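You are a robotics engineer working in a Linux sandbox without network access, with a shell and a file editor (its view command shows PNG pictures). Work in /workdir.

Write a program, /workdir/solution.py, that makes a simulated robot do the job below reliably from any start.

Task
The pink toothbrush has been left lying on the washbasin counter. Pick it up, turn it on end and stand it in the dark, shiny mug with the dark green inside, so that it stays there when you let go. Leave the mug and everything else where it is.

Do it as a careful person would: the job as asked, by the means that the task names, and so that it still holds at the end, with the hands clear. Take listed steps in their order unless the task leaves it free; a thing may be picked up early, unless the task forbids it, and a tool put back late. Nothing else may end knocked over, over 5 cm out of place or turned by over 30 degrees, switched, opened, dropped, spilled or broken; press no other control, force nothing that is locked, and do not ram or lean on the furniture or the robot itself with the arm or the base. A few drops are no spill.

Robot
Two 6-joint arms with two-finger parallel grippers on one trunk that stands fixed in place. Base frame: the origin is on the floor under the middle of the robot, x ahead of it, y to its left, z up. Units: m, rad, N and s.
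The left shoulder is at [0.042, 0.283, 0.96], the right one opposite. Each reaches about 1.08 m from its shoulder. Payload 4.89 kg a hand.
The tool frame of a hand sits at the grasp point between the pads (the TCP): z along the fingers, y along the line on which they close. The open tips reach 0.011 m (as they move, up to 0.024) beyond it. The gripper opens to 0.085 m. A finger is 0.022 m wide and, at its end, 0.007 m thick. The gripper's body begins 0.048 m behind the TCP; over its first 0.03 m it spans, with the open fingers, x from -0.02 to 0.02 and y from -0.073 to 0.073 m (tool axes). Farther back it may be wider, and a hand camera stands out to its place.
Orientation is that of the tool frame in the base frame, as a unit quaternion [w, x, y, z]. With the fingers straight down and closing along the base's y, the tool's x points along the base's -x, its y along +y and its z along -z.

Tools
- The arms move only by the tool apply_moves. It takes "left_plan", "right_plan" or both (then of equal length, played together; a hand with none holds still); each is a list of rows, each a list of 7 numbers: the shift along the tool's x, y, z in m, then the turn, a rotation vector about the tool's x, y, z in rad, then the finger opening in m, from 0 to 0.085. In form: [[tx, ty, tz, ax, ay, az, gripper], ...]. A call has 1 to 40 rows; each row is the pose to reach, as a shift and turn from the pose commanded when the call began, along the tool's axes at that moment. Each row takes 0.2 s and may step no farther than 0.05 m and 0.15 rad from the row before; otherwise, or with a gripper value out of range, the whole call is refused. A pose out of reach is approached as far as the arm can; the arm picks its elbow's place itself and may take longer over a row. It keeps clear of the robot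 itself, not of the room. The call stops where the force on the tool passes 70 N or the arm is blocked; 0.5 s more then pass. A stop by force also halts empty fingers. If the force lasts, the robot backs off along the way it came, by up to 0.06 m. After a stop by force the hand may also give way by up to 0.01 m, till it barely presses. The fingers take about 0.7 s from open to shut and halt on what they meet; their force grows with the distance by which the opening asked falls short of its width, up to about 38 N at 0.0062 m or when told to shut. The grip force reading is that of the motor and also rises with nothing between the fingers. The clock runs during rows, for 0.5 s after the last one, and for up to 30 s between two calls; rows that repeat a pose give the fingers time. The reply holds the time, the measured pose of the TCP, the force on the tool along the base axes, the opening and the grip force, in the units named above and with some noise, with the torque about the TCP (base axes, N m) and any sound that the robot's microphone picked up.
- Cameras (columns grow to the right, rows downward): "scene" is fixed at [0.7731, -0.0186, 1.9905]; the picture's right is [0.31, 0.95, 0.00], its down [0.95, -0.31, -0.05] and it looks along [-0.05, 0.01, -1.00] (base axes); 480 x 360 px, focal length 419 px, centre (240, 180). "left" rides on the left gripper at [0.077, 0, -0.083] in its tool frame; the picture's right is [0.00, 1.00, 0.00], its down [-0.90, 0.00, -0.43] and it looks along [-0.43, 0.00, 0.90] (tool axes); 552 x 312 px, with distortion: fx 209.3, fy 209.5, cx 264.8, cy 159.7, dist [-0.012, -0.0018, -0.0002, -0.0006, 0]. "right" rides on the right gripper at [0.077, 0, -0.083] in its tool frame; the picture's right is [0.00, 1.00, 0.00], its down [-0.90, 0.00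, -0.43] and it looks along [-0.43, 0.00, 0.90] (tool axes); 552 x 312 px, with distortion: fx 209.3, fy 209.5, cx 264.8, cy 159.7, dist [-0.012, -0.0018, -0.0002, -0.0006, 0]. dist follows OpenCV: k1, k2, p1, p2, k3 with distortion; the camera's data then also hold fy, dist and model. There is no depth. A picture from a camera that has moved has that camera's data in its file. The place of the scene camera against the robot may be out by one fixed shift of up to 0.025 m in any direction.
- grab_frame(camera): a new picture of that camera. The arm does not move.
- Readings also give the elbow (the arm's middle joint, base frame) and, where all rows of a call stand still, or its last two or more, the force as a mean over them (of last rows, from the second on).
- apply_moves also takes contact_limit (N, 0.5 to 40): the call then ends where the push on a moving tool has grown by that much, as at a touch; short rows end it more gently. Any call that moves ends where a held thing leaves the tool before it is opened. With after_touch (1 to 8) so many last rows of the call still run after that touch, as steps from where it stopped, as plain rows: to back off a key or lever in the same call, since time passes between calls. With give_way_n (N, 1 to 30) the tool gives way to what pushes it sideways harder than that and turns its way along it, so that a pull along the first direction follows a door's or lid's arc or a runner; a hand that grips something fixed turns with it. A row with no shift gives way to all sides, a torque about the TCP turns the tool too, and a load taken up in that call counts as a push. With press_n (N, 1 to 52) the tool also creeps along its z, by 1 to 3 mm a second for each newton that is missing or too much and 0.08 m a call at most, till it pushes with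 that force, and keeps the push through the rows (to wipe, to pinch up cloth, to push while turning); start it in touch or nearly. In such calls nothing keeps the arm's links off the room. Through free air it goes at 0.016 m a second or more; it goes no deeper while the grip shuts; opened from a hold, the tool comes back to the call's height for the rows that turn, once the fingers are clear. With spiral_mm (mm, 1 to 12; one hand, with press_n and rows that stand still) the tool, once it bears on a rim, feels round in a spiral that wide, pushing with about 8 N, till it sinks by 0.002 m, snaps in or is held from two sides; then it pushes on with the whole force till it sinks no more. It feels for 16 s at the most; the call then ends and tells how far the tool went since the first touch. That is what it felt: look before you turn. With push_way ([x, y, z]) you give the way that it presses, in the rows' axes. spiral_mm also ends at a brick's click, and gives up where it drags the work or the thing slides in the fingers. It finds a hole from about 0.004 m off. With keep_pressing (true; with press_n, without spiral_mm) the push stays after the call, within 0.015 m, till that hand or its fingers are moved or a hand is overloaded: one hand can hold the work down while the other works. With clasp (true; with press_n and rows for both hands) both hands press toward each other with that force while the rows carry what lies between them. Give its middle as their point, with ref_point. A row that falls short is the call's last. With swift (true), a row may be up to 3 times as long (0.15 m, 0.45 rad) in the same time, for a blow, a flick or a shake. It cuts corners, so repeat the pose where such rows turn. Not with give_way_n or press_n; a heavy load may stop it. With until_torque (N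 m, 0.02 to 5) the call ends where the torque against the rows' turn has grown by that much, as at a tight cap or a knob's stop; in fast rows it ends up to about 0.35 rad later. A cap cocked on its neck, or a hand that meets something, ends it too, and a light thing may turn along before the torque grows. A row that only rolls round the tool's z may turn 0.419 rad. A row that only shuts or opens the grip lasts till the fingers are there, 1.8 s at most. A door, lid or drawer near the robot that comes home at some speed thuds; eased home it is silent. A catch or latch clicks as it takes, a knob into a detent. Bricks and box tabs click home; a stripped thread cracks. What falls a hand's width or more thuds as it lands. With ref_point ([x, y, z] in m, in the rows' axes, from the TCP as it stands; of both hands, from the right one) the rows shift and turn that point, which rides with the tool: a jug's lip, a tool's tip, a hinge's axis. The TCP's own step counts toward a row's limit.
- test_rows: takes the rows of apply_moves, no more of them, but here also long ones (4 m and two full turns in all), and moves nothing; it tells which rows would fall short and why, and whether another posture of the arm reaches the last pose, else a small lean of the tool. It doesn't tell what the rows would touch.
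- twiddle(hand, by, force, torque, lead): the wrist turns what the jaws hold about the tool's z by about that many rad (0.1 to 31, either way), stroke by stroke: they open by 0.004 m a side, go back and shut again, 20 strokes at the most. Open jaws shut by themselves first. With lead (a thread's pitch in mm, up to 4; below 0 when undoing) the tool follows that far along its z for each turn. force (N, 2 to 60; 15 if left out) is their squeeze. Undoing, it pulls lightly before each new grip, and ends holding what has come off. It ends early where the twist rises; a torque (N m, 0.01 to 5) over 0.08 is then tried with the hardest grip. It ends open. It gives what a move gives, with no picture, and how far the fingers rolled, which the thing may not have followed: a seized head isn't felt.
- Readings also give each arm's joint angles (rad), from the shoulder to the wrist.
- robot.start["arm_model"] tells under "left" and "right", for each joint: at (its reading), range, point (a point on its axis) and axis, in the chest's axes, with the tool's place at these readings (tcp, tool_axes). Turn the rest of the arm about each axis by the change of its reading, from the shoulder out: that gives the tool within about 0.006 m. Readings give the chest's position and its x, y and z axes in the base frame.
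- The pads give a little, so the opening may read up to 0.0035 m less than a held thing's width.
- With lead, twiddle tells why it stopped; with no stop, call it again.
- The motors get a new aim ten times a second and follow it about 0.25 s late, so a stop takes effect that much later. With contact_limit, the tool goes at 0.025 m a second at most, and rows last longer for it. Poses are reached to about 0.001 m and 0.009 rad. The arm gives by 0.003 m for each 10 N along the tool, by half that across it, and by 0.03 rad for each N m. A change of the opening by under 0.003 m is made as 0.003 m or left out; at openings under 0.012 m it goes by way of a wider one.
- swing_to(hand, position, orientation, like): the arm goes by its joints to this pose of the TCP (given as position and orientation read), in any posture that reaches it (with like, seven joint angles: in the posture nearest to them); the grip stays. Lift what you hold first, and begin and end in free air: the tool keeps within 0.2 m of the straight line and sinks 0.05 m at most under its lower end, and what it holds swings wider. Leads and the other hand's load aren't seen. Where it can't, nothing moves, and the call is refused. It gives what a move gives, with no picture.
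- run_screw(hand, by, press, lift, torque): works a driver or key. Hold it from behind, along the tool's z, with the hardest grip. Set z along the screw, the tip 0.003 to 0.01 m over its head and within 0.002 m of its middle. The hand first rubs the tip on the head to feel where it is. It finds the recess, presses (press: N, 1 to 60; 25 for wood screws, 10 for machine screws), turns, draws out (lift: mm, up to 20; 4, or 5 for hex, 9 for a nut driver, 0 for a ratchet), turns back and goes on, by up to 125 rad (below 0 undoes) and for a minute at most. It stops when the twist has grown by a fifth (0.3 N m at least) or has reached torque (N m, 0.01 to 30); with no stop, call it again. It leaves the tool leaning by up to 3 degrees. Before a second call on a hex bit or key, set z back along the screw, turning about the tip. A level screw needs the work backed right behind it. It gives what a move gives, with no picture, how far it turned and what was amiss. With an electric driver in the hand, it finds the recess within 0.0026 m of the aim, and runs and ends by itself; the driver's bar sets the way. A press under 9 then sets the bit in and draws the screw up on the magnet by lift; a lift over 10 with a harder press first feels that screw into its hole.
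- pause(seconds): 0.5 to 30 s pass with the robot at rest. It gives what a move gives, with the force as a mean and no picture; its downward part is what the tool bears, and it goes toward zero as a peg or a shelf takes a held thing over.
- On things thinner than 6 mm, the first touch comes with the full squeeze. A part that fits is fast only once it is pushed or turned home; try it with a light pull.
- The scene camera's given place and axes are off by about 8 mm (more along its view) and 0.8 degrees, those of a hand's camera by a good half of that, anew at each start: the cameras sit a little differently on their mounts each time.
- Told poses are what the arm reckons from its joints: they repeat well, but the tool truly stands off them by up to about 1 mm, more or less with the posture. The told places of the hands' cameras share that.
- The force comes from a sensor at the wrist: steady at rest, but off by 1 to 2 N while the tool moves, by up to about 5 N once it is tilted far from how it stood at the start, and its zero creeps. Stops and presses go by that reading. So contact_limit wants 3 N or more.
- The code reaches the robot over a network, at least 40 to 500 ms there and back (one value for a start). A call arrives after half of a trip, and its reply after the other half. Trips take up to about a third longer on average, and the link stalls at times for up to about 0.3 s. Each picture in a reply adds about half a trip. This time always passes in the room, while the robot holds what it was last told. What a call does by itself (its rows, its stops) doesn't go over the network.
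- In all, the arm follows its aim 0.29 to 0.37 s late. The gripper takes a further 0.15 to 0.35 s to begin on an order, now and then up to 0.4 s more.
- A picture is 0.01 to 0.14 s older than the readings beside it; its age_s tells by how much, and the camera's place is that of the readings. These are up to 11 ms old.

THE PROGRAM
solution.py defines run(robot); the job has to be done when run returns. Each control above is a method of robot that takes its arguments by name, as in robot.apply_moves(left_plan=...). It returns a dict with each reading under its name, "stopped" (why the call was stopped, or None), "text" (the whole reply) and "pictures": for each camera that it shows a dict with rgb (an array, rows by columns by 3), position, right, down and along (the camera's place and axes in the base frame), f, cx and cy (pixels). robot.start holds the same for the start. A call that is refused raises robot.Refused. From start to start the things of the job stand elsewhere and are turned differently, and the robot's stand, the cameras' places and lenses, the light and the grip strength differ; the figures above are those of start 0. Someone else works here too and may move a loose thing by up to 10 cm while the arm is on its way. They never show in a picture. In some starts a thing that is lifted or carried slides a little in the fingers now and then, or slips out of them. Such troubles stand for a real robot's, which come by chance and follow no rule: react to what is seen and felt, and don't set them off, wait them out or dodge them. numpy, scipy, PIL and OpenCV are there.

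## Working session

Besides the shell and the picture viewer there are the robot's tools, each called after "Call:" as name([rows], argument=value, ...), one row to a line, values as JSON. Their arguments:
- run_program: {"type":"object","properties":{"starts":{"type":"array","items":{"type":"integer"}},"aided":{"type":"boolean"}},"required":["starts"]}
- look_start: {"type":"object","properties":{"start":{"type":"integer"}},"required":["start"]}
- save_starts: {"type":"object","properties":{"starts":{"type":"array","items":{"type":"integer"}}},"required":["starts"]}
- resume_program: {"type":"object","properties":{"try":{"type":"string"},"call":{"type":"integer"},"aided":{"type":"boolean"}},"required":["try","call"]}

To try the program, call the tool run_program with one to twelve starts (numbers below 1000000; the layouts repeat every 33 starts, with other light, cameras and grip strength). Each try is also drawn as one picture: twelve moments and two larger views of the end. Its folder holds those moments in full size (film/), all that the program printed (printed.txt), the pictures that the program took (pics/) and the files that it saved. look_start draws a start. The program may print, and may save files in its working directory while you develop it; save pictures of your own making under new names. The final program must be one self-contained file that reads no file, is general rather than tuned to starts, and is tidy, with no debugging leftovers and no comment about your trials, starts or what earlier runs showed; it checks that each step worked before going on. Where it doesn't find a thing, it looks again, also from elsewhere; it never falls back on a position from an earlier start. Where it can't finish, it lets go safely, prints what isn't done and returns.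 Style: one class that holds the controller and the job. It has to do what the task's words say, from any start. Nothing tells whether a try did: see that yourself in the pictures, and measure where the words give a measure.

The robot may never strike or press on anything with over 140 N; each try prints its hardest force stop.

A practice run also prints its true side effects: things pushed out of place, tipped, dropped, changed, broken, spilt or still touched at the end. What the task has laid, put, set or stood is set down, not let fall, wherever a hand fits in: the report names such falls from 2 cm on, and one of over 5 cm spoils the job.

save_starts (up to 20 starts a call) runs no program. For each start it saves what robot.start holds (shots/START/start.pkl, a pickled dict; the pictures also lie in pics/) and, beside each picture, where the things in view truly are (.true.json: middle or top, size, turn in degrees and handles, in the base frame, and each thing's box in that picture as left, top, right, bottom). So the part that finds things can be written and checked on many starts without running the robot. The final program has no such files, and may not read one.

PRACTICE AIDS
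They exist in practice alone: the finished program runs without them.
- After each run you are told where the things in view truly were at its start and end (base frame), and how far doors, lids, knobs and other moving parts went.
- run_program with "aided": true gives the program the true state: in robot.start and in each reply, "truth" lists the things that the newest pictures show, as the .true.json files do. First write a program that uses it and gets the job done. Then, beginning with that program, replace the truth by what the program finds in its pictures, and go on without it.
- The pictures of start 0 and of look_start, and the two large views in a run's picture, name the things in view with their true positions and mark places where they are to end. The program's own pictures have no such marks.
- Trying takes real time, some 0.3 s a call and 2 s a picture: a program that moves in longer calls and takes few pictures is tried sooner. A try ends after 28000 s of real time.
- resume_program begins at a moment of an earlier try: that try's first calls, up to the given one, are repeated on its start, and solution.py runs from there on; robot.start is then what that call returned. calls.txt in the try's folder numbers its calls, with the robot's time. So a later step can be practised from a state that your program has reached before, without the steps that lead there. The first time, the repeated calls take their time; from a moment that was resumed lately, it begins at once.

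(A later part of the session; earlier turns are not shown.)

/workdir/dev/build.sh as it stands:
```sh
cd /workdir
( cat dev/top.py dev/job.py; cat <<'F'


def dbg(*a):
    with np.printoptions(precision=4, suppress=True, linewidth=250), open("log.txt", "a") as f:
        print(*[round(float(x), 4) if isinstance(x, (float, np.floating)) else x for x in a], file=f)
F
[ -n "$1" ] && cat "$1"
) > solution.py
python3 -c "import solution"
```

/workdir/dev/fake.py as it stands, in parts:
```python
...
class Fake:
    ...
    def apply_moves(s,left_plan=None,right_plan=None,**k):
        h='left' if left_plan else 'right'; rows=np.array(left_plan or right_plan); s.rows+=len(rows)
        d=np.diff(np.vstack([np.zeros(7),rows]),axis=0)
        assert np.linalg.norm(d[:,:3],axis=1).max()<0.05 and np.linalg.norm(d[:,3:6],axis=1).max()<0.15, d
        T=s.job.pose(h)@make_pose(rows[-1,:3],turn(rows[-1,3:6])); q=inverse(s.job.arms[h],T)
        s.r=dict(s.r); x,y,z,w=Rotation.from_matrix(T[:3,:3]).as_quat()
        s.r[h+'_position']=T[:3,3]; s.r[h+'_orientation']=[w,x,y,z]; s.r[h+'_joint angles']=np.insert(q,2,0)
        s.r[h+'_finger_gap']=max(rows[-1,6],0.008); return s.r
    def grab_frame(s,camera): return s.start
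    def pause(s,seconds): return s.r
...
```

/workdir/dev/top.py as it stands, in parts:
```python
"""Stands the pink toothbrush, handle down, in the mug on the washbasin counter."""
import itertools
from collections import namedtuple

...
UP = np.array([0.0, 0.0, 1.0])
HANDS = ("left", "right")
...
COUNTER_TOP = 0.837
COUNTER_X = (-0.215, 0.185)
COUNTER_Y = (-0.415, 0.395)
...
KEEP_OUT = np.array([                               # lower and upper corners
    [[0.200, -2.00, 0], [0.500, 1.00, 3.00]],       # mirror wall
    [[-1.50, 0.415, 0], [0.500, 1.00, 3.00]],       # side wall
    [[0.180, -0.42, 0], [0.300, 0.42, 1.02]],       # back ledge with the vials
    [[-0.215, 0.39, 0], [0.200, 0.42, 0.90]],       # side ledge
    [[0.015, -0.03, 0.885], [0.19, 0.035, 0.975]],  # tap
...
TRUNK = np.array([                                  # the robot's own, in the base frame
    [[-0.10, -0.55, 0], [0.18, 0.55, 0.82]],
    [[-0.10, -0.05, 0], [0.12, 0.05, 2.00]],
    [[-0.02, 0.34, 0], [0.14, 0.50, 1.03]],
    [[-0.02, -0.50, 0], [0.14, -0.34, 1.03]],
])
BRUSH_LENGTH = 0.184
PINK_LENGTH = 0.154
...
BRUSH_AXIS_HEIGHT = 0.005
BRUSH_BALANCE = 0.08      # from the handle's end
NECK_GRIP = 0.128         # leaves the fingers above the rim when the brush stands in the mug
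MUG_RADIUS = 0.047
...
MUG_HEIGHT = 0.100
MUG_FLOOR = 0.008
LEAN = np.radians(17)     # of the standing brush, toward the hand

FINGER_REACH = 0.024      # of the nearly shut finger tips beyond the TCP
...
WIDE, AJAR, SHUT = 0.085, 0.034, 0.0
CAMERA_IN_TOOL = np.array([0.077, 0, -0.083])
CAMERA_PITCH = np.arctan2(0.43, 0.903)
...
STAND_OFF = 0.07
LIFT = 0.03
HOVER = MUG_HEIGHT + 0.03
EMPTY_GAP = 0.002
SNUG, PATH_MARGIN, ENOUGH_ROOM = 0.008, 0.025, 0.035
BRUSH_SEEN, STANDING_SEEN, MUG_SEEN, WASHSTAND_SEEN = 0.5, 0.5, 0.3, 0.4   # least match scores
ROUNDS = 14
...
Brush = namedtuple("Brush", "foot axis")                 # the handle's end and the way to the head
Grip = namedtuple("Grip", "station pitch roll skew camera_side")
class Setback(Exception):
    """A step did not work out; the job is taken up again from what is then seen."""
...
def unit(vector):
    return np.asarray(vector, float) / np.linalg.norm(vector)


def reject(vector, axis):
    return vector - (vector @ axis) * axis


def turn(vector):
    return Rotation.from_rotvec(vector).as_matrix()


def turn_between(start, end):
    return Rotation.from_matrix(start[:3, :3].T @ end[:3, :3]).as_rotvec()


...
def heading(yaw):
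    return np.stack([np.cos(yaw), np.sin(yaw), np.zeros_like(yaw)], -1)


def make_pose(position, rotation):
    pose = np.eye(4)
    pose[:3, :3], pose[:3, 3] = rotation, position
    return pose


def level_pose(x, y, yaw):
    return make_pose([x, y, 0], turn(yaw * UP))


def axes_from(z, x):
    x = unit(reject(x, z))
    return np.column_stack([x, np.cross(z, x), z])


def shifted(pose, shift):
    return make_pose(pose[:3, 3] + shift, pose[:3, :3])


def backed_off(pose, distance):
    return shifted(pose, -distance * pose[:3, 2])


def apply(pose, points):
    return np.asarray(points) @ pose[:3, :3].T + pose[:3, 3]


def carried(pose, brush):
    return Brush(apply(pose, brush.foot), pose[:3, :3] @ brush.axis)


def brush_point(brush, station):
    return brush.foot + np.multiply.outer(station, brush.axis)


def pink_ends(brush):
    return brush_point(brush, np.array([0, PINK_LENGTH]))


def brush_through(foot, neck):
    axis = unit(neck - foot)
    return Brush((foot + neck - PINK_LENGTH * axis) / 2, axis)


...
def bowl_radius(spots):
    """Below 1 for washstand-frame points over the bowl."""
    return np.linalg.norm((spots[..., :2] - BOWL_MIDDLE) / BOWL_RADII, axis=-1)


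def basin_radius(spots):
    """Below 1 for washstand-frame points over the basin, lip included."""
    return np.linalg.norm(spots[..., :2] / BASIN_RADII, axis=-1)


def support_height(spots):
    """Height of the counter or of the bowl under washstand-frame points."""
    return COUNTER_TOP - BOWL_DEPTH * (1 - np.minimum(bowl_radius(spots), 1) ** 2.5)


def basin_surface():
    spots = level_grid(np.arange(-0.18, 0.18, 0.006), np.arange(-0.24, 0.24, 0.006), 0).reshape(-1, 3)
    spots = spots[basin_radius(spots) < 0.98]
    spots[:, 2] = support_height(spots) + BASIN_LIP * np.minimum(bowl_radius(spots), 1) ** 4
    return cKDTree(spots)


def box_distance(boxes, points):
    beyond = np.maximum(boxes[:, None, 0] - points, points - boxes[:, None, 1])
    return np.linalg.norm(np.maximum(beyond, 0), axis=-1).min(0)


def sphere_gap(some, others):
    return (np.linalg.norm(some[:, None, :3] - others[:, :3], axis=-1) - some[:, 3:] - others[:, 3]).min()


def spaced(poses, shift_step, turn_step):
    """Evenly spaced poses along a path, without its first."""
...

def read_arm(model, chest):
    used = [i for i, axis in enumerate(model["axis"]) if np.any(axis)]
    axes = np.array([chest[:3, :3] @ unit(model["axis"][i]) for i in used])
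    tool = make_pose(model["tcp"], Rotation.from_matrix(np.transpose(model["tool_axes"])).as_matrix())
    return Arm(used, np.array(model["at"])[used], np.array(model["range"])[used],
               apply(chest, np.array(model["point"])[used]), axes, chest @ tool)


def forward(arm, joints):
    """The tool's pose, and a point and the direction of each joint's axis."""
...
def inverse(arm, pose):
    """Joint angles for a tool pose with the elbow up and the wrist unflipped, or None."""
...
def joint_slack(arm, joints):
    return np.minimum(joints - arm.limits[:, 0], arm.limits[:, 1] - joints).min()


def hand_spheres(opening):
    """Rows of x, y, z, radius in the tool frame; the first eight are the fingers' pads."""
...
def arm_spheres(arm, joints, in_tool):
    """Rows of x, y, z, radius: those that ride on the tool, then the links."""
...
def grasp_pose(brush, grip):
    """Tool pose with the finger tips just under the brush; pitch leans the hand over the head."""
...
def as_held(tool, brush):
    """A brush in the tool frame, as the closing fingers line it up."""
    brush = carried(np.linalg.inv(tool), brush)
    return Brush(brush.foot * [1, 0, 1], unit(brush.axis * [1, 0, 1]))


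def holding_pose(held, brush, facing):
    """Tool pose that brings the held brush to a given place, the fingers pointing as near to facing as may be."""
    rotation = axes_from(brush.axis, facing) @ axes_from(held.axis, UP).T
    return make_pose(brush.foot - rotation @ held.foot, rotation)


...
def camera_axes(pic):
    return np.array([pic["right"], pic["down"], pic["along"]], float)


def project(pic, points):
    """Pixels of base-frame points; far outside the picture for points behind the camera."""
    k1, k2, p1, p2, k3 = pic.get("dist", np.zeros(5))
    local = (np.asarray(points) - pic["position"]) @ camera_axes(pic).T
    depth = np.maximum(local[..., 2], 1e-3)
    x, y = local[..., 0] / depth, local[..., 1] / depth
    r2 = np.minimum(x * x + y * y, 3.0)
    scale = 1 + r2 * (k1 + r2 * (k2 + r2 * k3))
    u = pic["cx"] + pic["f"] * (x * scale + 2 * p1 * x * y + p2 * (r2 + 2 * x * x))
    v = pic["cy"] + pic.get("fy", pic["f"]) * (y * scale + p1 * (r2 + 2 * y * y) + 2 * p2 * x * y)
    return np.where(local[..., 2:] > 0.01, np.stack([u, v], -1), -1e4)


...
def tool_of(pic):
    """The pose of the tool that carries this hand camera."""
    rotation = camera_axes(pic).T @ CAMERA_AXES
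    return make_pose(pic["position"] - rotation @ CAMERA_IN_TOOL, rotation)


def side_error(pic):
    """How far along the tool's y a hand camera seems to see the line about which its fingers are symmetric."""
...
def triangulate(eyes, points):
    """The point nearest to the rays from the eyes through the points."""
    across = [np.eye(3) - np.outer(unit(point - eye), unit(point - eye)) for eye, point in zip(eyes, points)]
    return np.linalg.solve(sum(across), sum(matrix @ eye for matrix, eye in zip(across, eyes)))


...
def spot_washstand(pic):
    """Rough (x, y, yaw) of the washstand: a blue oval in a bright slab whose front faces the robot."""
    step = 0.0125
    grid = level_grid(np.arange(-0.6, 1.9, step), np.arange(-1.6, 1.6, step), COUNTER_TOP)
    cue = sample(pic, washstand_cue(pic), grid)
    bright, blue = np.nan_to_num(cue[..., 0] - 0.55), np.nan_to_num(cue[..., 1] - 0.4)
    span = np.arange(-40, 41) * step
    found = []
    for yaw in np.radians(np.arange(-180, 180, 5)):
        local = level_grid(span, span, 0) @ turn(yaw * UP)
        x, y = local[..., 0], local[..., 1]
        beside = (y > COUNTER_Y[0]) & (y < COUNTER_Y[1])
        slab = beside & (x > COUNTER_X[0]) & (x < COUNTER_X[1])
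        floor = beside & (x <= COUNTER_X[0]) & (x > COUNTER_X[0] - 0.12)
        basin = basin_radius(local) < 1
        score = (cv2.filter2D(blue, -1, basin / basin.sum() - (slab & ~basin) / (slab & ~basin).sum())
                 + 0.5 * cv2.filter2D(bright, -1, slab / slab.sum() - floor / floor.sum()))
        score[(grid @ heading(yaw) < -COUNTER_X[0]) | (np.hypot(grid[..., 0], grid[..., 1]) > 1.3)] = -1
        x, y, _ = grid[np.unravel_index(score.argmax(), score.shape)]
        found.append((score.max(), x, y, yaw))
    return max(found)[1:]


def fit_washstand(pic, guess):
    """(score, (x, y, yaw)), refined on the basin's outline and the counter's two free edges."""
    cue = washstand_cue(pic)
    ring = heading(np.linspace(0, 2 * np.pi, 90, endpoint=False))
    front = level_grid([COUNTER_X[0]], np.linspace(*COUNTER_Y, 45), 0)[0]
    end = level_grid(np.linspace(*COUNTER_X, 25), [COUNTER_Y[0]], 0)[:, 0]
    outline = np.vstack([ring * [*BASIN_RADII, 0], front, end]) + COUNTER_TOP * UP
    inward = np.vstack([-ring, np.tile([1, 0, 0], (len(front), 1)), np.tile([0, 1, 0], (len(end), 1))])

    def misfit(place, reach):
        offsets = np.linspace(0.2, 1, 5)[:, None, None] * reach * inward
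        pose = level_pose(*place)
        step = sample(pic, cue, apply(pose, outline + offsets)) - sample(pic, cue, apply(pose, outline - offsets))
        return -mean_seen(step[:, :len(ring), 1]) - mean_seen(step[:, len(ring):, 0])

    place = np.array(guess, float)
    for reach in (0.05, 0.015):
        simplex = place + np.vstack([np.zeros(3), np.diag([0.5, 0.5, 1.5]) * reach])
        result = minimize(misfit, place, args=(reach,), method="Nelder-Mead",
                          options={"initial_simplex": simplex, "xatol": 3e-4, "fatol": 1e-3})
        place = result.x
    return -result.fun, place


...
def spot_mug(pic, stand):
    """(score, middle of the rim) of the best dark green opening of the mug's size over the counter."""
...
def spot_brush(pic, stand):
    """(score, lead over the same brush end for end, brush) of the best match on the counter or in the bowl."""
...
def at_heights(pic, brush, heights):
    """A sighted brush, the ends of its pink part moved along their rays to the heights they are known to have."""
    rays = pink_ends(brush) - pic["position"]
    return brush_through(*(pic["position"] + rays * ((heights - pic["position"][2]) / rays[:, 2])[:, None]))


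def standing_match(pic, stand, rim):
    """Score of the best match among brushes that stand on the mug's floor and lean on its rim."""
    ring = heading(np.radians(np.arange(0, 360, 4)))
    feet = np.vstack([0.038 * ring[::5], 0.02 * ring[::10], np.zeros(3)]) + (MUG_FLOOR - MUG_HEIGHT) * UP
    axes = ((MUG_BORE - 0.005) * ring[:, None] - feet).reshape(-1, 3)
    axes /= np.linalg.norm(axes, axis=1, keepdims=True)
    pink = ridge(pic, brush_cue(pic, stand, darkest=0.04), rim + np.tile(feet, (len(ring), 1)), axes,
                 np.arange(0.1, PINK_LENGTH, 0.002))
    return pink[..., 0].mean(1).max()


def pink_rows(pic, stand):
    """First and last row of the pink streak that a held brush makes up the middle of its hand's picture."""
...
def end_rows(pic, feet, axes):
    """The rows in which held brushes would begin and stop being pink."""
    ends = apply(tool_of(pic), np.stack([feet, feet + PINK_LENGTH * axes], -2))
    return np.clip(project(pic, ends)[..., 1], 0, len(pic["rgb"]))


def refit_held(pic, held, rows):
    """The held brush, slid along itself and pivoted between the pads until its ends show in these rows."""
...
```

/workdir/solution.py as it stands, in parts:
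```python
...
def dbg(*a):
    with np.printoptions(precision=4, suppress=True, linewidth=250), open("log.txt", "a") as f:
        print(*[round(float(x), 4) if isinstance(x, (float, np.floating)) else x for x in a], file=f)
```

```bash
cd /workdir && cp dev/job.py dev/job_old.py && cp dev/top.py dev/top_old.py && python3 - <<'E'
import re
t=open('dev/top.py').read()
def rep(a,b):
    global t
    assert t.count(a)==1,(t.count(a),a)
    t=t.replace(a,b)
rep("import itertools\n","import contextlib\nimport itertools\n")
rep('''    """Rough (x, y, yaw) of the washstand: a blue oval''','''    """Rough pose of the washstand: a blue oval''')
rep("    return max(found)[1:]\n","    return level_pose(*max(found)[1:])\n")
rep('''    """(score, (x, y, yaw)), refined on''','''    """(score, pose), refined on''')
rep("    place = np.array(guess, float)\n","    place = np.array([*guess[:2, 3], np.arctan2(guess[1, 0], guess[0, 0])])\n")
rep("    return -result.fun, place\n","    return -result.fun, level_pose(*place)\n")
rep('''def project(pic, points):''','''def remounted(pic, motion):
    """The same picture, its camera's place and axes corrected by a motion."""
    right, down, along = camera_axes(pic) @ motion[:3, :3].T
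    return dict(pic, position=apply(motion, pic["position"]), right=right, down=down, along=along)


def project(pic, points):''')
rep('''def standing_match(pic, stand, rim):
    """Score of the best match among brushes that stand on the mug's floor and lean on its rim."""
''','''def cross_sightings(sightings):
    """The brush from two sightings (lead, eye, brush) from different sides; None if they don't agree."""
    (_, eye, brush), (_, other_eye, other) = sorted(sightings, key=lambda sighting: -sighting[0])
    other_ends = pink_ends(other)[::1 if brush.axis @ other.axis > 0 else -1]
    foot, neck = (triangulate((eye, other_eye), ends) for ends in zip(pink_ends(brush), other_ends))
    return brush_through(foot, neck) if abs(np.linalg.norm(neck - foot) - PINK_LENGTH) < 0.02 else None


def standing_match(pic, stand, rim):
    """Score of the best match among brushes that stand on the mug's floor and lean on its rim."""
''')
rep('''    """The rows in which held brushes would begin and stop being pink."""
    ends = apply(tool_of(pic), np.stack([feet, feet + PINK_LENGTH * axes], -2))
    return np.clip(project(pic, ends)[..., 1], 0, len(pic["rgb"]))''','''    """The first and last row in which held brushes would show pink."""
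    ends = apply(tool_of(pic), np.stack([feet, feet + PINK_LENGTH * axes], -2))
    return np.sort(np.clip(project(pic, ends)[..., 1], 0, len(pic["rgb"])), axis=-1)''')
rep('''LEAN = np.radians(17)     # of the standing brush, toward the hand
''','''FILLED_MUG = (0.088, 0.19)          # radius and height that the mug may take up with the brush in it
LEAN = np.radians(17)     # of the standing brush, toward the hand
''')
open('dev/top.py','w').write(t)
E
cat > dev/job.py <<'E'


# ---------------------------------------------------------------- the job

class ToothbrushJob:
    """Looks, plans and moves until the brush is seen standing in the mug."""

    def __init__(self, robot):
        self.robot = robot
        self.reading = robot.start
        chest = make_pose(robot.start["chest position"], np.transpose(robot.start["chest axes"]))
        self.arms = {hand: read_arm(robot.start["arm_model"][hand], chest) for hand in HANDS}
        self.opening = dict.fromkeys(HANDS, WIDE)
        self.side_errors = {hand: [] for hand in HANDS}
        self.scene_correction = np.eye(4)
        self.basin = basin_surface()
        self.stand = None                    # the washstand's pose
        self.mug = None                      # the middle of its rim
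        self.mug_filled = False              # whether the brush may be in it
        self.active = None                   # the hand that is not parked
        self.gripped = None                  # the brush in that hand's tool frame, as it was taken
        self.held = None                     # the same as it lies now; None with empty fingers

    # ------------------------------------------------------------ readings

    def pose(self, hand):
        w, x, y, z = self.reading[hand + "_orientation"]
        return make_pose(self.reading[hand + "_position"], Rotation.from_quat([x, y, z, w]).as_matrix())

    def joints(self, hand):
        return np.array(self.reading[hand + "_joint angles"])[self.arms[hand].used]

    def gap(self, hand):
        return self.reading[hand + "_finger_gap"]

    def picture(self, camera):
        """A new picture, with what is known of its camera's error taken out."""
        pic = self.robot.grab_frame(camera=camera)["pictures"][camera]
        if camera not in HANDS:
            return remounted(pic, self.scene_correction)
        self.side_errors[camera].append(side_error(pic))
        return remounted(pic, shifted(np.eye(4), -np.median(self.side_errors[camera]) * tool_of(pic)[:3, 1]))

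    def local(self, points):
        return apply(np.linalg.inv(self.stand), points)

    # ------------------------------------------------------------ keeping clear

    def clearance(self, hand, joints, opening=None, held=None, touching=False):
        """Least distance from the arm to anything; with touching, pads and brush may meet what is below.

        An arm that is still at work doesn't count for the other one, as it will be parked first.
        """
        arm = self.arms[hand]
        riders = hand_spheres(self.opening[hand] if opening is None else opening)
        hand_count = len(riders)
        if held is not None:
            riders = np.vstack([riders, np.pad(brush_point(held, np.linspace(0.004, BRUSH_LENGTH - 0.004, 12)),
                                               ((0, 0), (0, 1)), constant_values=0.006)])
        spheres = arm_spheres(arm, joints, riders)
        centres, radii = spheres[:, :3], spheres[:, 3]
        local = self.local(centres)
        cabinet = np.array([[[COUNTER_X[0], COUNTER_Y[0], 0], [0.3, 0.5, COUNTER_TOP]]])
        below = np.where((bowl_radius(local) < 1) & (local[:, 2] > support_height(local)),
                         np.inf, box_distance(cabinet, local))
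        below = np.minimum(below, self.basin.query(local, distance_upper_bound=0.15)[0])
        mug = np.full(len(centres), np.inf)
        if self.mug is not None:
            radius, height = FILLED_MUG if self.mug_filled else (MUG_RADIUS, MUG_HEIGHT)
            mug = np.hypot(np.maximum(np.linalg.norm(centres[:, :2] - self.mug[:2], axis=1) - radius, 0),
                           np.maximum(centres[:, 2] - COUNTER_TOP - height, 0))
        if touching:
            below[:8] = below[hand_count:len(riders)] = np.inf
        room = np.minimum.reduce([below, mug, box_distance(KEEP_OUT, local)]) - radii
        other = other_hand(hand)
        other_arm = arm_spheres(self.arms[other], self.joints(other), hand_spheres(self.opening[other]))
        reaching = spheres[:len(riders)][riders[:, 2] > -0.13]
        own_links = spheres[len(riders):-3]
        between_arms = np.inf if other == self.active else sphere_gap(spheres, other_arm) - 0.02
        return min(room.min(), between_arms, sphere_gap(reaching, own_links),
                   (box_distance(TRUNK, reaching[:, :3]) - reaching[:, 3]).min())

    def room_at(self, hand, poses, **state):
        """The least clearance at these tool poses, lessened near a joint's end; -1 if one is out of reach."""
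        least = ENOUGH_ROOM
        for pose in poses:
            joints = inverse(self.arms[hand], pose)
            if joints is None:
                return -1.0
            least = min(least, 0.1 * joint_slack(self.arms[hand], joints), self.clearance(hand, joints, **state))
        return least

    def leg(self, hand, start, goal, straight):
        """Joint angles from start to goal, the TCP on a straight line if asked; None if that can't be."""
        arm = self.arms[hand]
        ends = [forward(arm, joints)[0][:3, 3] for joints in (start, goal)]
        count = 2 + int(max(np.abs(goal - start).max() / 0.08, np.linalg.norm(ends[1] - ends[0]) / 0.02))
        path = np.linspace(start, goal, count)
        if straight:
            for i, position in list(enumerate(np.linspace(*ends, count)))[1:-1]:
                joints = inverse(arm, make_pose(position, forward(arm, path[i])[0][:3, :3]))
                if joints is None or np.abs(joints - path[i - 1]).max() > 0.3:
                    return None
                path[i] = joints
        return path

    def route(self, hand, goal):
        """Tool poses on a clear way to the goal: direct if possible, else by way of higher points."""
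        arm, here, held = self.arms[hand], self.pose(hand), self.held
        start, end = self.joints(hand), inverse(arm, goal)
        if end is None:
            raise Setback(f"the {hand} hand can't reach its goal")
        tight_ends = [(pose[:3, 3], self.clearance(hand, joints, held=held))
                      for pose, joints in ((here, start), (goal, end))]

        def clear_leg(a, b):
            for straight in (True, False):
                path = self.leg(hand, a, b, straight)
                if path is None:
                    continue
                poses = [forward(arm, joints)[0] for joints in path]
                if all(self.clearance(hand, joints, held=held) > min(PATH_MARGIN, *(
                        room - 0.003 + 0.1 * np.linalg.norm(pose[:3, 3] - place) for place, room in tight_ends))
                       for joints, pose in zip(path, poses)):
                    return poses[1:]
            return None

        halfway = (start + end) / 2
        detours = [[]]
        for rise in (0.04, 0.08, 0.15):
            ups = [inverse(arm, shifted(pose, rise * UP)) for pose in (here, forward(arm, halfway)[0], goal)]
            detours += [[ups[1]], [ups[0]], [ups[2]], [ups[0], ups[2]]]
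        spread = np.random.default_rng(0).normal(size=(150, 6)) * np.linspace(0.1, 0.7, 150)[:, None]
        detours += [[inverse(arm, forward(arm, halfway + change)[0])] for change in spread]
        for stops in detours:
            if any(stop is None or self.clearance(hand, stop, held=held) < PATH_MARGIN for stop in stops):
                continue
            poses = []
            for a, b in zip([start] + stops, stops + [end]):
                part = clear_leg(a, b)
                if part is None:
                    break
                poses += part
            else:
                return poses[:-1] + [goal]
        raise Setback(f"no clear way for the {hand} hand")

    # ------------------------------------------------------------ moving

    def send(self, hand, poses, **options):
        """One call of apply_moves through these poses; returns why it stopped, if it did."""
        here = self.pose(hand)
        rows = [[*apply(np.linalg.inv(here), pose[:3, 3]), *turn_between(here, pose), self.opening[hand]]
                for pose in poses]
        self.reading = self.robot.apply_moves(**{hand + "_plan": np.array(rows).tolist()}, **options)
        dbg('send', hand, len(rows), options, self.reading["stopped"], self.pose(hand)[:3, 3], 'err', self.pose(hand)[:3, 3] - poses[-1][:3, 3], 'gap', self.gap(hand), 'F', self.reading[hand + '_force'], self.reading['time_s'])
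        if self.held is not None and self.gap(hand) < EMPTY_GAP:
            self.note_empty_fingers()
            raise Setback("the brush has slipped out of the fingers")
        return self.reading["stopped"]

    def note_empty_fingers(self):
        self.held = None
        self.mug_filled = np.linalg.norm(self.pose(self.active)[:2, 3] - self.mug[:2]) < 0.18

    def move(self, hand, poses, step=0.035, touch=None):
        """Moves through the poses; with touch (N), ends at a contact and tells whether there was one."""
        rows = spaced([self.pose(hand), *poses], step, 0.11)
        rows.append(rows[-1])
        options = {"contact_limit": touch} if touch else {}
        for part in np.array_split(rows, -(-len(rows) // 22)):
            stopped = self.send(hand, part, **options)
            if stopped and touch and "force" in stopped:
                return True
            here = self.pose(hand)
            if (stopped or np.linalg.norm(here[:3, 3] - part[-1][:3, 3]) > 0.012
                    or np.linalg.norm(turn_between(here, part[-1])) > 0.08):
                raise Setback(f"the {hand} hand did not arrive ({stopped or 'out of reach'})")
        return False

    def set_fingers(self, hand, opening):
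        self.opening[hand] = opening
        self.send(hand, [self.pose(hand)] * 3)

    def travel(self, hand, goal):
        """Takes a hand to the goal on a clear way, the other one being parked first."""
        if self.active != hand:
            self.park(other_hand(hand))
            self.active = hand
        self.move(hand, self.route(hand, goal))

    def park(self, hand):
        """Folds an arm up over its base, away from the counter."""
        base = self.arms[hand].points[0]
        outward = np.sign(base[1])
        places = [make_pose(base * [1, 1, 0] + 0.3 * heading(yaw) + 1.28 * UP, axes_from(-UP, -heading(yaw)))
                  for yaw in outward * np.radians([0, 35, -35])]
        places = [place for place in places if self.room_at(hand, [place]) >= ENOUGH_ROOM]
        if not places:
            raise Setback(f"no place to park the {hand} hand")
        goal = max(places, key=lambda place: min(np.linalg.norm(self.local(place[:3, 3])[:2]), 0.9))
        if np.linalg.norm(goal[:3, 3] - self.pose(hand)[:3, 3]) > 0.02:
            self.move(hand, self.route(hand, goal))

    # ------------------------------------------------------------ looking

    def nearer_hand(self, point):
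        return min(HANDS, key=lambda hand: np.linalg.norm(point - self.arms[hand].points[1]))

    def viewpoint(self, hand, target, distance, bearing, least_slant):
        """The steepest free pose from which the hand's camera has the target above the fingers."""
        way = turn(bearing * UP) @ unit(reject(target - self.arms[hand].points[0], UP))
        for slant, farther in itertools.product(np.radians(range(least_slant, 66, 5)), (1, 1.2)):
            sight = np.sin(slant) * way - np.cos(slant) * UP
            tilt = slant + np.radians(8) - CAMERA_PITCH
            rotation = axes_from(np.sin(tilt) * way - np.cos(tilt) * UP, -way)
            pose = make_pose(target - farther * distance * sight - rotation @ CAMERA_IN_TOOL, rotation)
            if self.room_at(hand, [pose]) > PATH_MARGIN:
                return pose
        return None

    def views(self, hand, target, distance, bearings, least_slant=10):
        """Pictures of a target by a hand's camera, from those of the bearings that it can reach."""
        for bearing in bearings:
            pose = self.viewpoint(hand, target, distance, bearing, least_slant)
            if pose is not None:
                self.travel(hand, pose)
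                yield self.picture(hand)

    def overviews(self, spots):
        """Pictures of the counter: first as the arms stand, then from over these spots along it."""
        if self.active:
            yield self.picture(self.active)
        yield self.picture("scene")
        for y in spots:
            target = apply(self.stand, [-0.05, y, COUNTER_TOP])
            for pic in self.views(self.nearer_hand(target), target, 0.36, (0.0, 0.5)):
                yield pic
                yield self.picture("scene")

    def find_washstand(self):
        for camera in ("scene", *HANDS):
            pic = self.picture(camera)
            score, stand = fit_washstand(pic, spot_washstand(pic))
            dbg('rough stand', camera, score, stand[:2, 3])
            if score > WASHSTAND_SEEN:
                self.stand = stand
                return
        raise Setback("the washstand is not to be seen")

    def find_mug(self):
        for pic in self.overviews((0.28, 0, -0.3)):
            score, rim = spot_mug(pic, self.stand)
            dbg('mug', score, rim)
            if score > MUG_SEEN:
                self.mug = rim
                return
        raise Setback("the mug is not to be seen")

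    def survey(self):
        """Finds washstand and mug roughly, then measures both with the camera of the hand nearer the mug."""
        if self.stand is None:
            self.find_washstand()
        self.find_mug()
        middle = apply(self.stand, [-0.05, -0.05, COUNTER_TOP])
        for pic in self.views(self.nearer_hand(self.mug), middle, 0.38, (0.0, 0.4, -0.4)):
            score, stand = fit_washstand(pic, self.stand)
            dbg('hand stand', score, stand[:2, 3], self.side_errors)
            if score > WASHSTAND_SEEN:
                self.scene_correction = stand @ np.linalg.inv(self.stand) @ self.scene_correction
                self.stand = stand
                self.find_mug()
                return
        raise Setback("the washstand is not to be seen from the hand")

    def confirm_mug(self, camera):
        """Whether this camera sees the mug; it is a setback if it sees it in another place."""
        score, rim = spot_mug(self.picture(camera), self.stand)
        dbg('confirm mug', camera, score, rim, rim - self.mug)
        if score > MUG_SEEN and np.linalg.norm(rim - self.mug) > (0.02 if camera in HANDS else 0.035):
            self.mug = rim
            raise Setback("the mug is not where it was seen")
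        return score > MUG_SEEN

    def lies_flat(self, brush):
        return basin_radius(self.local(brush_point(brush, np.linspace(0.02, PINK_LENGTH, 8)))).min() > 1

    def find_brush(self):
        for pic in self.overviews((-0.3, 0, 0.28)):
            score, lead, brush = spot_brush(pic, self.stand)
            dbg('brush', score, lead, brush)
            if score > BRUSH_SEEN:
                flat = at_heights(pic, brush, COUNTER_TOP + BRUSH_AXIS_HEIGHT)
                return flat if self.lies_flat(flat) else self.measure_brush(brush_point(brush, BRUSH_BALANCE))
        self.mug_filled = True
        raise Setback("the brush is not to be seen")

    def measure_brush(self, middle):
        """Triangulates a brush that lies in the bowl or across its lip."""
        sightings = []
        for pic in self.views(self.nearer_hand(middle), middle, 0.25, (0.7, -0.7, 0.0, 1.3, -1.3), least_slant=25):
            score, lead, brush = spot_brush(pic, self.stand)
            dbg('sighting', score, lead, brush, pic["position"])
            if score > BRUSH_SEEN:
                sightings.append((lead, pic["position"], brush))
                for earlier in sightings[:-1]:
                    brush = cross_sightings([earlier, sightings[-1]])
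                    dbg('crossed', brush)
                    if brush is not None:
                        return brush
        raise Setback("the brush in the basin can't be made out")

    def follow_grip(self, hand):
        """Notes how the brush has slid or pivoted in the fingers; False if it doesn't show between them."""
        pic = self.picture(hand)
        rows, expected = pink_rows(pic, self.stand), end_rows(pic, *self.gripped)
        dbg('rows', rows, expected)
        if rows[1] - rows[0] < 30:
            return False
        clearer_end = 0 if max(rows[0], expected[0]) > 14 else 1
        moved = abs(rows - expected)[clearer_end] > 14
        self.held = refit_held(pic, self.gripped, rows) if moved else self.gripped
        if moved: dbg('REFIT', self.gripped, self.held)
        return True

    def stands_in_mug(self):
        """Looks from one side after another until a picture shows the brush leaning out of the mug."""
        pictures = self.views(self.nearer_hand(self.mug), self.mug, 0.27, (0.6, -0.5, 0.0), least_slant=35)
        for pic in itertools.chain(pictures, map(self.picture, ["scene"])):
            score, rim = spot_mug(pic, self.stand)
            dbg('standing', score, rim - self.mug, standing_match(pic, self.stand, rim))
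            if score > MUG_SEEN and standing_match(pic, self.stand, rim) > STANDING_SEEN:
                return True
        return False

    # ------------------------------------------------------------ planning

    def grasp_room(self, hand, pose):
        poses = [pose, backed_off(pose, STAND_OFF / 2), backed_off(pose, STAND_OFF), shifted(pose, LIFT * UP)]
        return self.room_at(hand, poses, opening=AJAR, touching=True)

    def mug_pose(self, held, way, height):
        """Tool pose with the leaning brush's end just past the mug's middle, at a height over the counter."""
        foot = self.mug + 0.006 * way + (height - MUG_HEIGHT) * UP
        return holding_pose(held, Brush(foot, np.cos(LEAN) * UP - np.sin(LEAN) * way), way)

    def way_to_mug(self, hand, held):
        """The level direction of the roomiest approach to the mug; None if the brush can't go in, held so."""
        ahead = unit(reject(self.mug - self.arms[hand].points[1], UP))
        options = []
        for bearing in np.radians(range(-60, 61, 10)):
            way = turn(bearing * UP) @ ahead
            down = self.mug_pose(held, way, MUG_FLOOR + 0.006)
            rooms = [self.room_at(hand, [pose], opening=AJAR)
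                     for pose in (down, backed_off(down, STAND_OFF), self.mug_pose(held, way, HOVER))]
            if min(rooms) > 0.002:
                options.append((sum(rooms) - 0.005 * abs(bearing), way))
        return max(options, key=lambda option: option[0])[1] if options else None

    def neck_grips(self, hand, brush):
        """Grips with which this hand can go on to stand the brush in the mug, the best first."""
        options = []
        for pitch, skew in itertools.product((35, 40, 30), (0, 6, -6)):
            grip = Grip(NECK_GRIP, np.radians(pitch), 0.0, np.radians(skew), 1)
            room = self.grasp_room(hand, grasp_pose(brush, grip))
            if room > SNUG:
                options.append((room - 2e-4 * abs(pitch - 36) - 1e-3 * abs(skew), grip))
        for _, grip in sorted(options, key=lambda option: -option[0]):
            if self.way_to_mug(hand, as_held(grasp_pose(brush, grip), brush)) is not None:
                yield grip

    def good_places(self, brush):
        """Places on the bare counter where the brush is easy to take by the neck, the least turned first."""
        placer, grip = self.nearer_hand(self.mug), Grip(NECK_GRIP, np.radians(36), 0.0, 0.0, 1)
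        places = []
        for x, y, yaw in itertools.product((-0.12, -0.08, -0.03), (-0.33, -0.3, -0.27), np.radians(range(0, 360, 20))):
            middle = np.array([x, y, COUNTER_TOP + BRUSH_AXIS_HEIGHT])
            place = Brush(middle - heading(yaw) * BRUSH_LENGTH / 2, heading(yaw))
            body = brush_point(place, np.linspace(0, BRUSH_LENGTH, 7))
            if (basin_radius(body).min() > 1.1 and box_distance(KEEP_OUT, body).min() > 0.025
                    and (body[:, :2] > [COUNTER_X[0] + 0.015, COUNTER_Y[0] + 0.015]).all()):
                place = carried(self.stand, place)
                places.append((self.grasp_room(placer, grasp_pose(place, grip)), place))
        least = max(room for room, _ in places) - 0.005
        return sorted((place for room, place in places if room > least), key=lambda place: -brush.axis @ place.axis)

    def laying_pose(self, hand, held, places):
        """The tool pose that lays the held brush at the first place within the hand's reach, or None."""
        poses = (holding_pose(held, place, -UP) for place in places)
        return next((pose for pose in poses
                     if self.grasp_room(hand, shifted(pose, 0.004 * UP)) > SNUG), None)

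    def choose_grip(self, brush):
        """(hand, grip): by the neck with the hand nearer the mug, else any way to lay the brush better."""
        placer = self.nearer_hand(self.mug)
        for grip in self.neck_grips(placer, brush) if self.lies_flat(brush) else ():
            return placer, grip
        options = []
        for hand, station, pitch, roll, side in itertools.product(
                HANDS, (0.05, 0.08, 0.11), (0, 15, -15, 30, -30), (0, 10, -10, 20, -20), (1, -1)):
            grip = Grip(station, np.radians(pitch), np.radians(roll), 0.0, side)
            room = self.grasp_room(hand, grasp_pose(brush, grip))
            awkward = 0.1 * abs(station - BRUSH_BALANCE) + 1e-4 * abs(pitch) + 5e-4 * abs(roll) - 0.002 * side
            if room > -0.003:
                options.append((min(room, 0.018) - awkward, hand, grip))
        places = self.good_places(brush)
        for _, hand, grip in sorted(options, key=lambda option: -option[0]):
            if self.laying_pose(hand, as_held(grasp_pose(brush, grip), brush), places) is not None:
                return hand, grip
        raise Setback("there is no room to take hold of the brush")

    # ------------------------------------------------------------ steps

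    def pick_up(self, guess):
        hand, grip = self.choose_grip(guess)
        dbg('grip', hand, grip)
        self.opening[hand] = AJAR
        self.travel(hand, backed_off(grasp_pose(guess, grip), STAND_OFF))
        pic = self.picture(hand)
        score, lead, brush = spot_brush(pic, self.stand)
        brush = at_heights(pic, brush, pink_ends(guess)[:, 2])
        dbg('close', score, lead, brush, brush.foot - guess.foot)
        grasp = grasp_pose(brush, grip)
        if (score < BRUSH_SEEN or np.linalg.norm(brush.foot - guess.foot) > 0.035
                or brush.axis @ guess.axis < np.cos(0.15) or self.grasp_room(hand, grasp) < -0.005):
            raise Setback("the brush is not where it was seen")
        down, doubt = unit(reject(grasp[:3, 2], brush.axis)), 0.005 if self.lies_flat(brush) else 0.012
        self.move(hand, [backed_off(grasp, STAND_OFF / 2), backed_off(grasp, doubt + 0.017)], step=0.02)
        if self.move(hand, [shifted(grasp, -doubt * down)], step=0.005, touch=4):
            raise Setback("something is in the fingers' way")
        if self.move(hand, [shifted(grasp, 0.008 * down)], step=0.002, touch=4):
            dbg('touch at', (self.pose(hand)[:3, 3] - grasp[:3, 3]) @ down)
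            self.move(hand, [shifted(self.pose(hand), -0.001 * down)])
        self.set_fingers(hand, SHUT)
        self.gripped = as_held(grasp, brush)
        if not (EMPTY_GAP < self.gap(hand) < 0.019 and self.follow_grip(hand)):
            raise Setback("the fingers did not close on the brush")
        self.move(hand, [shifted(self.pose(hand), LIFT * UP)], step=0.015)
        self.follow_grip(hand)

    def let_go(self, hand):
        self.note_empty_fingers()
        self.set_fingers(hand, AJAR)
        self.move(hand, [backed_off(self.pose(hand), STAND_OFF)], step=0.02)

    def set_down(self, hand, depth=0.3):
        """Lowers the brush until it touches, and lets go."""
        if not self.move(hand, [shifted(self.pose(hand), -depth * UP)], step=0.002, touch=4):
            raise Setback("the brush did not meet the counter")
        self.let_go(hand)

    def lay_aside(self, hand):
        """Lays the brush where it can be taken by the neck."""
        places = self.good_places(carried(self.pose(hand), self.held))
        for height in (LIFT, 0.015):
            down = self.laying_pose(hand, self.held, places)
            if down is None:
                raise Setback("there is no place to lay the brush")
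            self.travel(hand, shifted(down, height * UP))
            self.follow_grip(hand)
        self.set_down(hand, 0.04)

    def put_in_mug(self, hand, way):
        """Turns the brush on end over the basin, then lowers it into the mug and lets go."""
        hover = self.mug_pose(self.held, way, HOVER)
        over_basin = apply(self.stand, [-0.04, -0.06, COUNTER_TOP + 0.045])
        self.travel(hand, shifted(hover, over_basin - apply(hover, self.held.foot)))
        self.follow_grip(hand)
        self.confirm_mug("scene")
        self.travel(hand, self.mug_pose(self.held, way, HOVER))
        self.follow_grip(hand)

        def lower_to(height, step):
            return self.move(hand, [self.mug_pose(self.held, way, height)], step=step, touch=4)

        blocked = lower_to(MUG_HEIGHT - 0.03, 0.005)
        if not (self.confirm_mug(hand) or self.confirm_mug("scene")):
            raise Setback("the mug is not to be seen under the brush")
        if not (blocked or lower_to(MUG_FLOOR + 0.012, 0.005)):
            lower_to(MUG_FLOOR - 0.006, 0.0015)
        dbg('foot at', apply(self.pose(hand), self.held.foot) - COUNTER_TOP * UP)
        if apply(self.pose(hand), self.held.foot)[2] > COUNTER_TOP + MUG_FLOOR + 0.03:
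            raise Setback("the brush has met something above the mug's floor")
        self.let_go(hand)

    def advance(self):
        """Takes the job a stage further; True when the brush is seen standing in the mug."""
        if self.mug_filled:
            self.mug_filled = self.stands_in_mug()
            return self.mug_filled
        if self.held is None:
            self.survey()
            self.pick_up(self.find_brush())
        way = self.way_to_mug(self.active, self.held)
        if way is None:
            self.lay_aside(self.active)
        else:
            self.put_in_mug(self.active, way)
        return False

    def withdraw(self, hand):
        """Opens empty fingers and takes the hand out of any tight spot."""
        self.reading = self.robot.pause(seconds=0.5)
        if self.held is not None and self.gap(hand) < EMPTY_GAP:
            self.note_empty_fingers()
        if self.held is None:
            self.set_fingers(hand, AJAR)
        here = self.pose(hand)
        for distance in np.arange(0, 0.17, 0.02):
            free = backed_off(here, distance) if self.held is None else shifted(here, distance * UP)
            if self.room_at(hand, [free], held=self.held) > 0.02:
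                self.move(hand, [free], step=0.02)
                return

    def tried(self, step, *arguments):
        """What a step returns; after a setback None, with the hand withdrawn."""
        try:
            return step(*arguments)
        except (Setback, self.robot.Refused) as setback:
            print(f"Setback: {setback}.")
            dbg('SETBACK', setback)
        if self.active:
            with contextlib.suppress(Setback, self.robot.Refused):
                self.withdraw(self.active)
        return None

    def run(self):
        done = any(self.tried(self.advance) for _ in range(ROUNDS))
        for step in (self.lay_aside, self.set_down):
            if self.held is not None:
                self.tried(step, self.active)
        if self.active:
            self.tried(self.park, self.active)
        print("The toothbrush stands in the mug." if done else "Not done: the toothbrush isn't seen standing in the mug.")


def run(robot):
    ToothbrushJob(robot).run()
E
python3 - <<'E'
t=open('/workdir/dev/top.py').read()
t=t.replace('''def read_arm(model, chest):''','''def other_hand(hand):
    return HANDS[1 - HANDS.index(hand)]


def read_arm(model, chest):''')
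open('/workdir/dev/top.py','w').write(t)
E
bash dev/build.sh; cat dev/t7.py; cat dev/t10.py
```

```text
import sys; sys.path.insert(0,'/workdir/dev')
from fake import *
S.dbg=lambda *a:None
def pick(j,br):
    h,g=j.choose_grip(br); G=grasp_pose(br,g)
    o=' | %s st %.3f p%.0f r%.0f s%.0f side %d room %.3f'%(h,g.station,np.degrees(g.pitch),np.degrees(g.roll),np.degrees(g.skew),g.camera_side,j.grasp_room(h,G))
    j.opening[h]=AJAR; j.travel(h,backed_off(G,STAND_OFF)); j.move(h,[G]); j.held=as_held(G,br); j.opening[h]=0; j.move(h,[shifted(G,LIFT*UP)])
    return h,o
def play(j,br):
    out=''
    try:
        for k in range(3):
            h,o=pick(j,br); out+=o
            way=j.way_to_mug(h,j.held)
            if way is not None: break
            down=j.laying_pose(h,j.held,j.good_places(br)); j.travel(h,shifted(down,LIFT*UP)); j.move(h,[down]); br=carried(down,j.held); j.let_go(h)
        j.follow_grip=j.check_mug=lambda *a:True
        out+=' way %.0f room %.3f'%(np.degrees(np.arctan2(way[1],way[0])),j.room_at(h,[j.mug_pose(j.held,way,MUG_FLOOR)],opening=AJAR))
        j.put_in_mug(h,way)
    except Setback as e: out+=' FAIL %s'%e
    return out
if __name__=='__main__':
  for i in range(33):
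    f,j,br=make(i); t=time.time()
    P=j.nearer_hand(j.mug); j.travel(P,j.viewpoint(P,apply(j.stand,[-0.05,-0.05,COUNTER_TOP]),0.38))
    print(i,play(j,br),'rows',f.rows,'%.1fs'%(time.time()-t))
import sys; sys.path.insert(0,'/workdir/dev')
from fake import *
S.dbg=lambda *a:None
seen=set()
for i in range(33):
    f,j,br=make(i)
    key=tuple(np.round(j.stand[:2,3]/0.035).astype(int))
    if key in seen: continue
    seen.add(key)
    for h in HANDS: j.park(h)
    ax=heading(np.radians(95)); b=carried(j.stand,Brush(np.array([-0.027,0,0.720])-0.092*ax,ax))
    out='%d %s'%(i,j.stand[:2,3])
    for hand in HANDS:
        res=[]
        for st,p,r,side in itertools.product((0.05,0.08,0.11),(0,15,-15,30,-30,45,-45),(0,10,-10,20,-20,30,-30),(1,-1)):
            room=j.grasp_room(hand,grasp_pose(b,Grip(st,np.radians(p),np.radians(r),0,side)))
            res.append((round(float(room),3),st,p,r,side))
        out+='\n   '+hand+' '+str([max([x for x in res if abs(x[3])==r]) for r in (0,10,20,30)])
    print(out)
```

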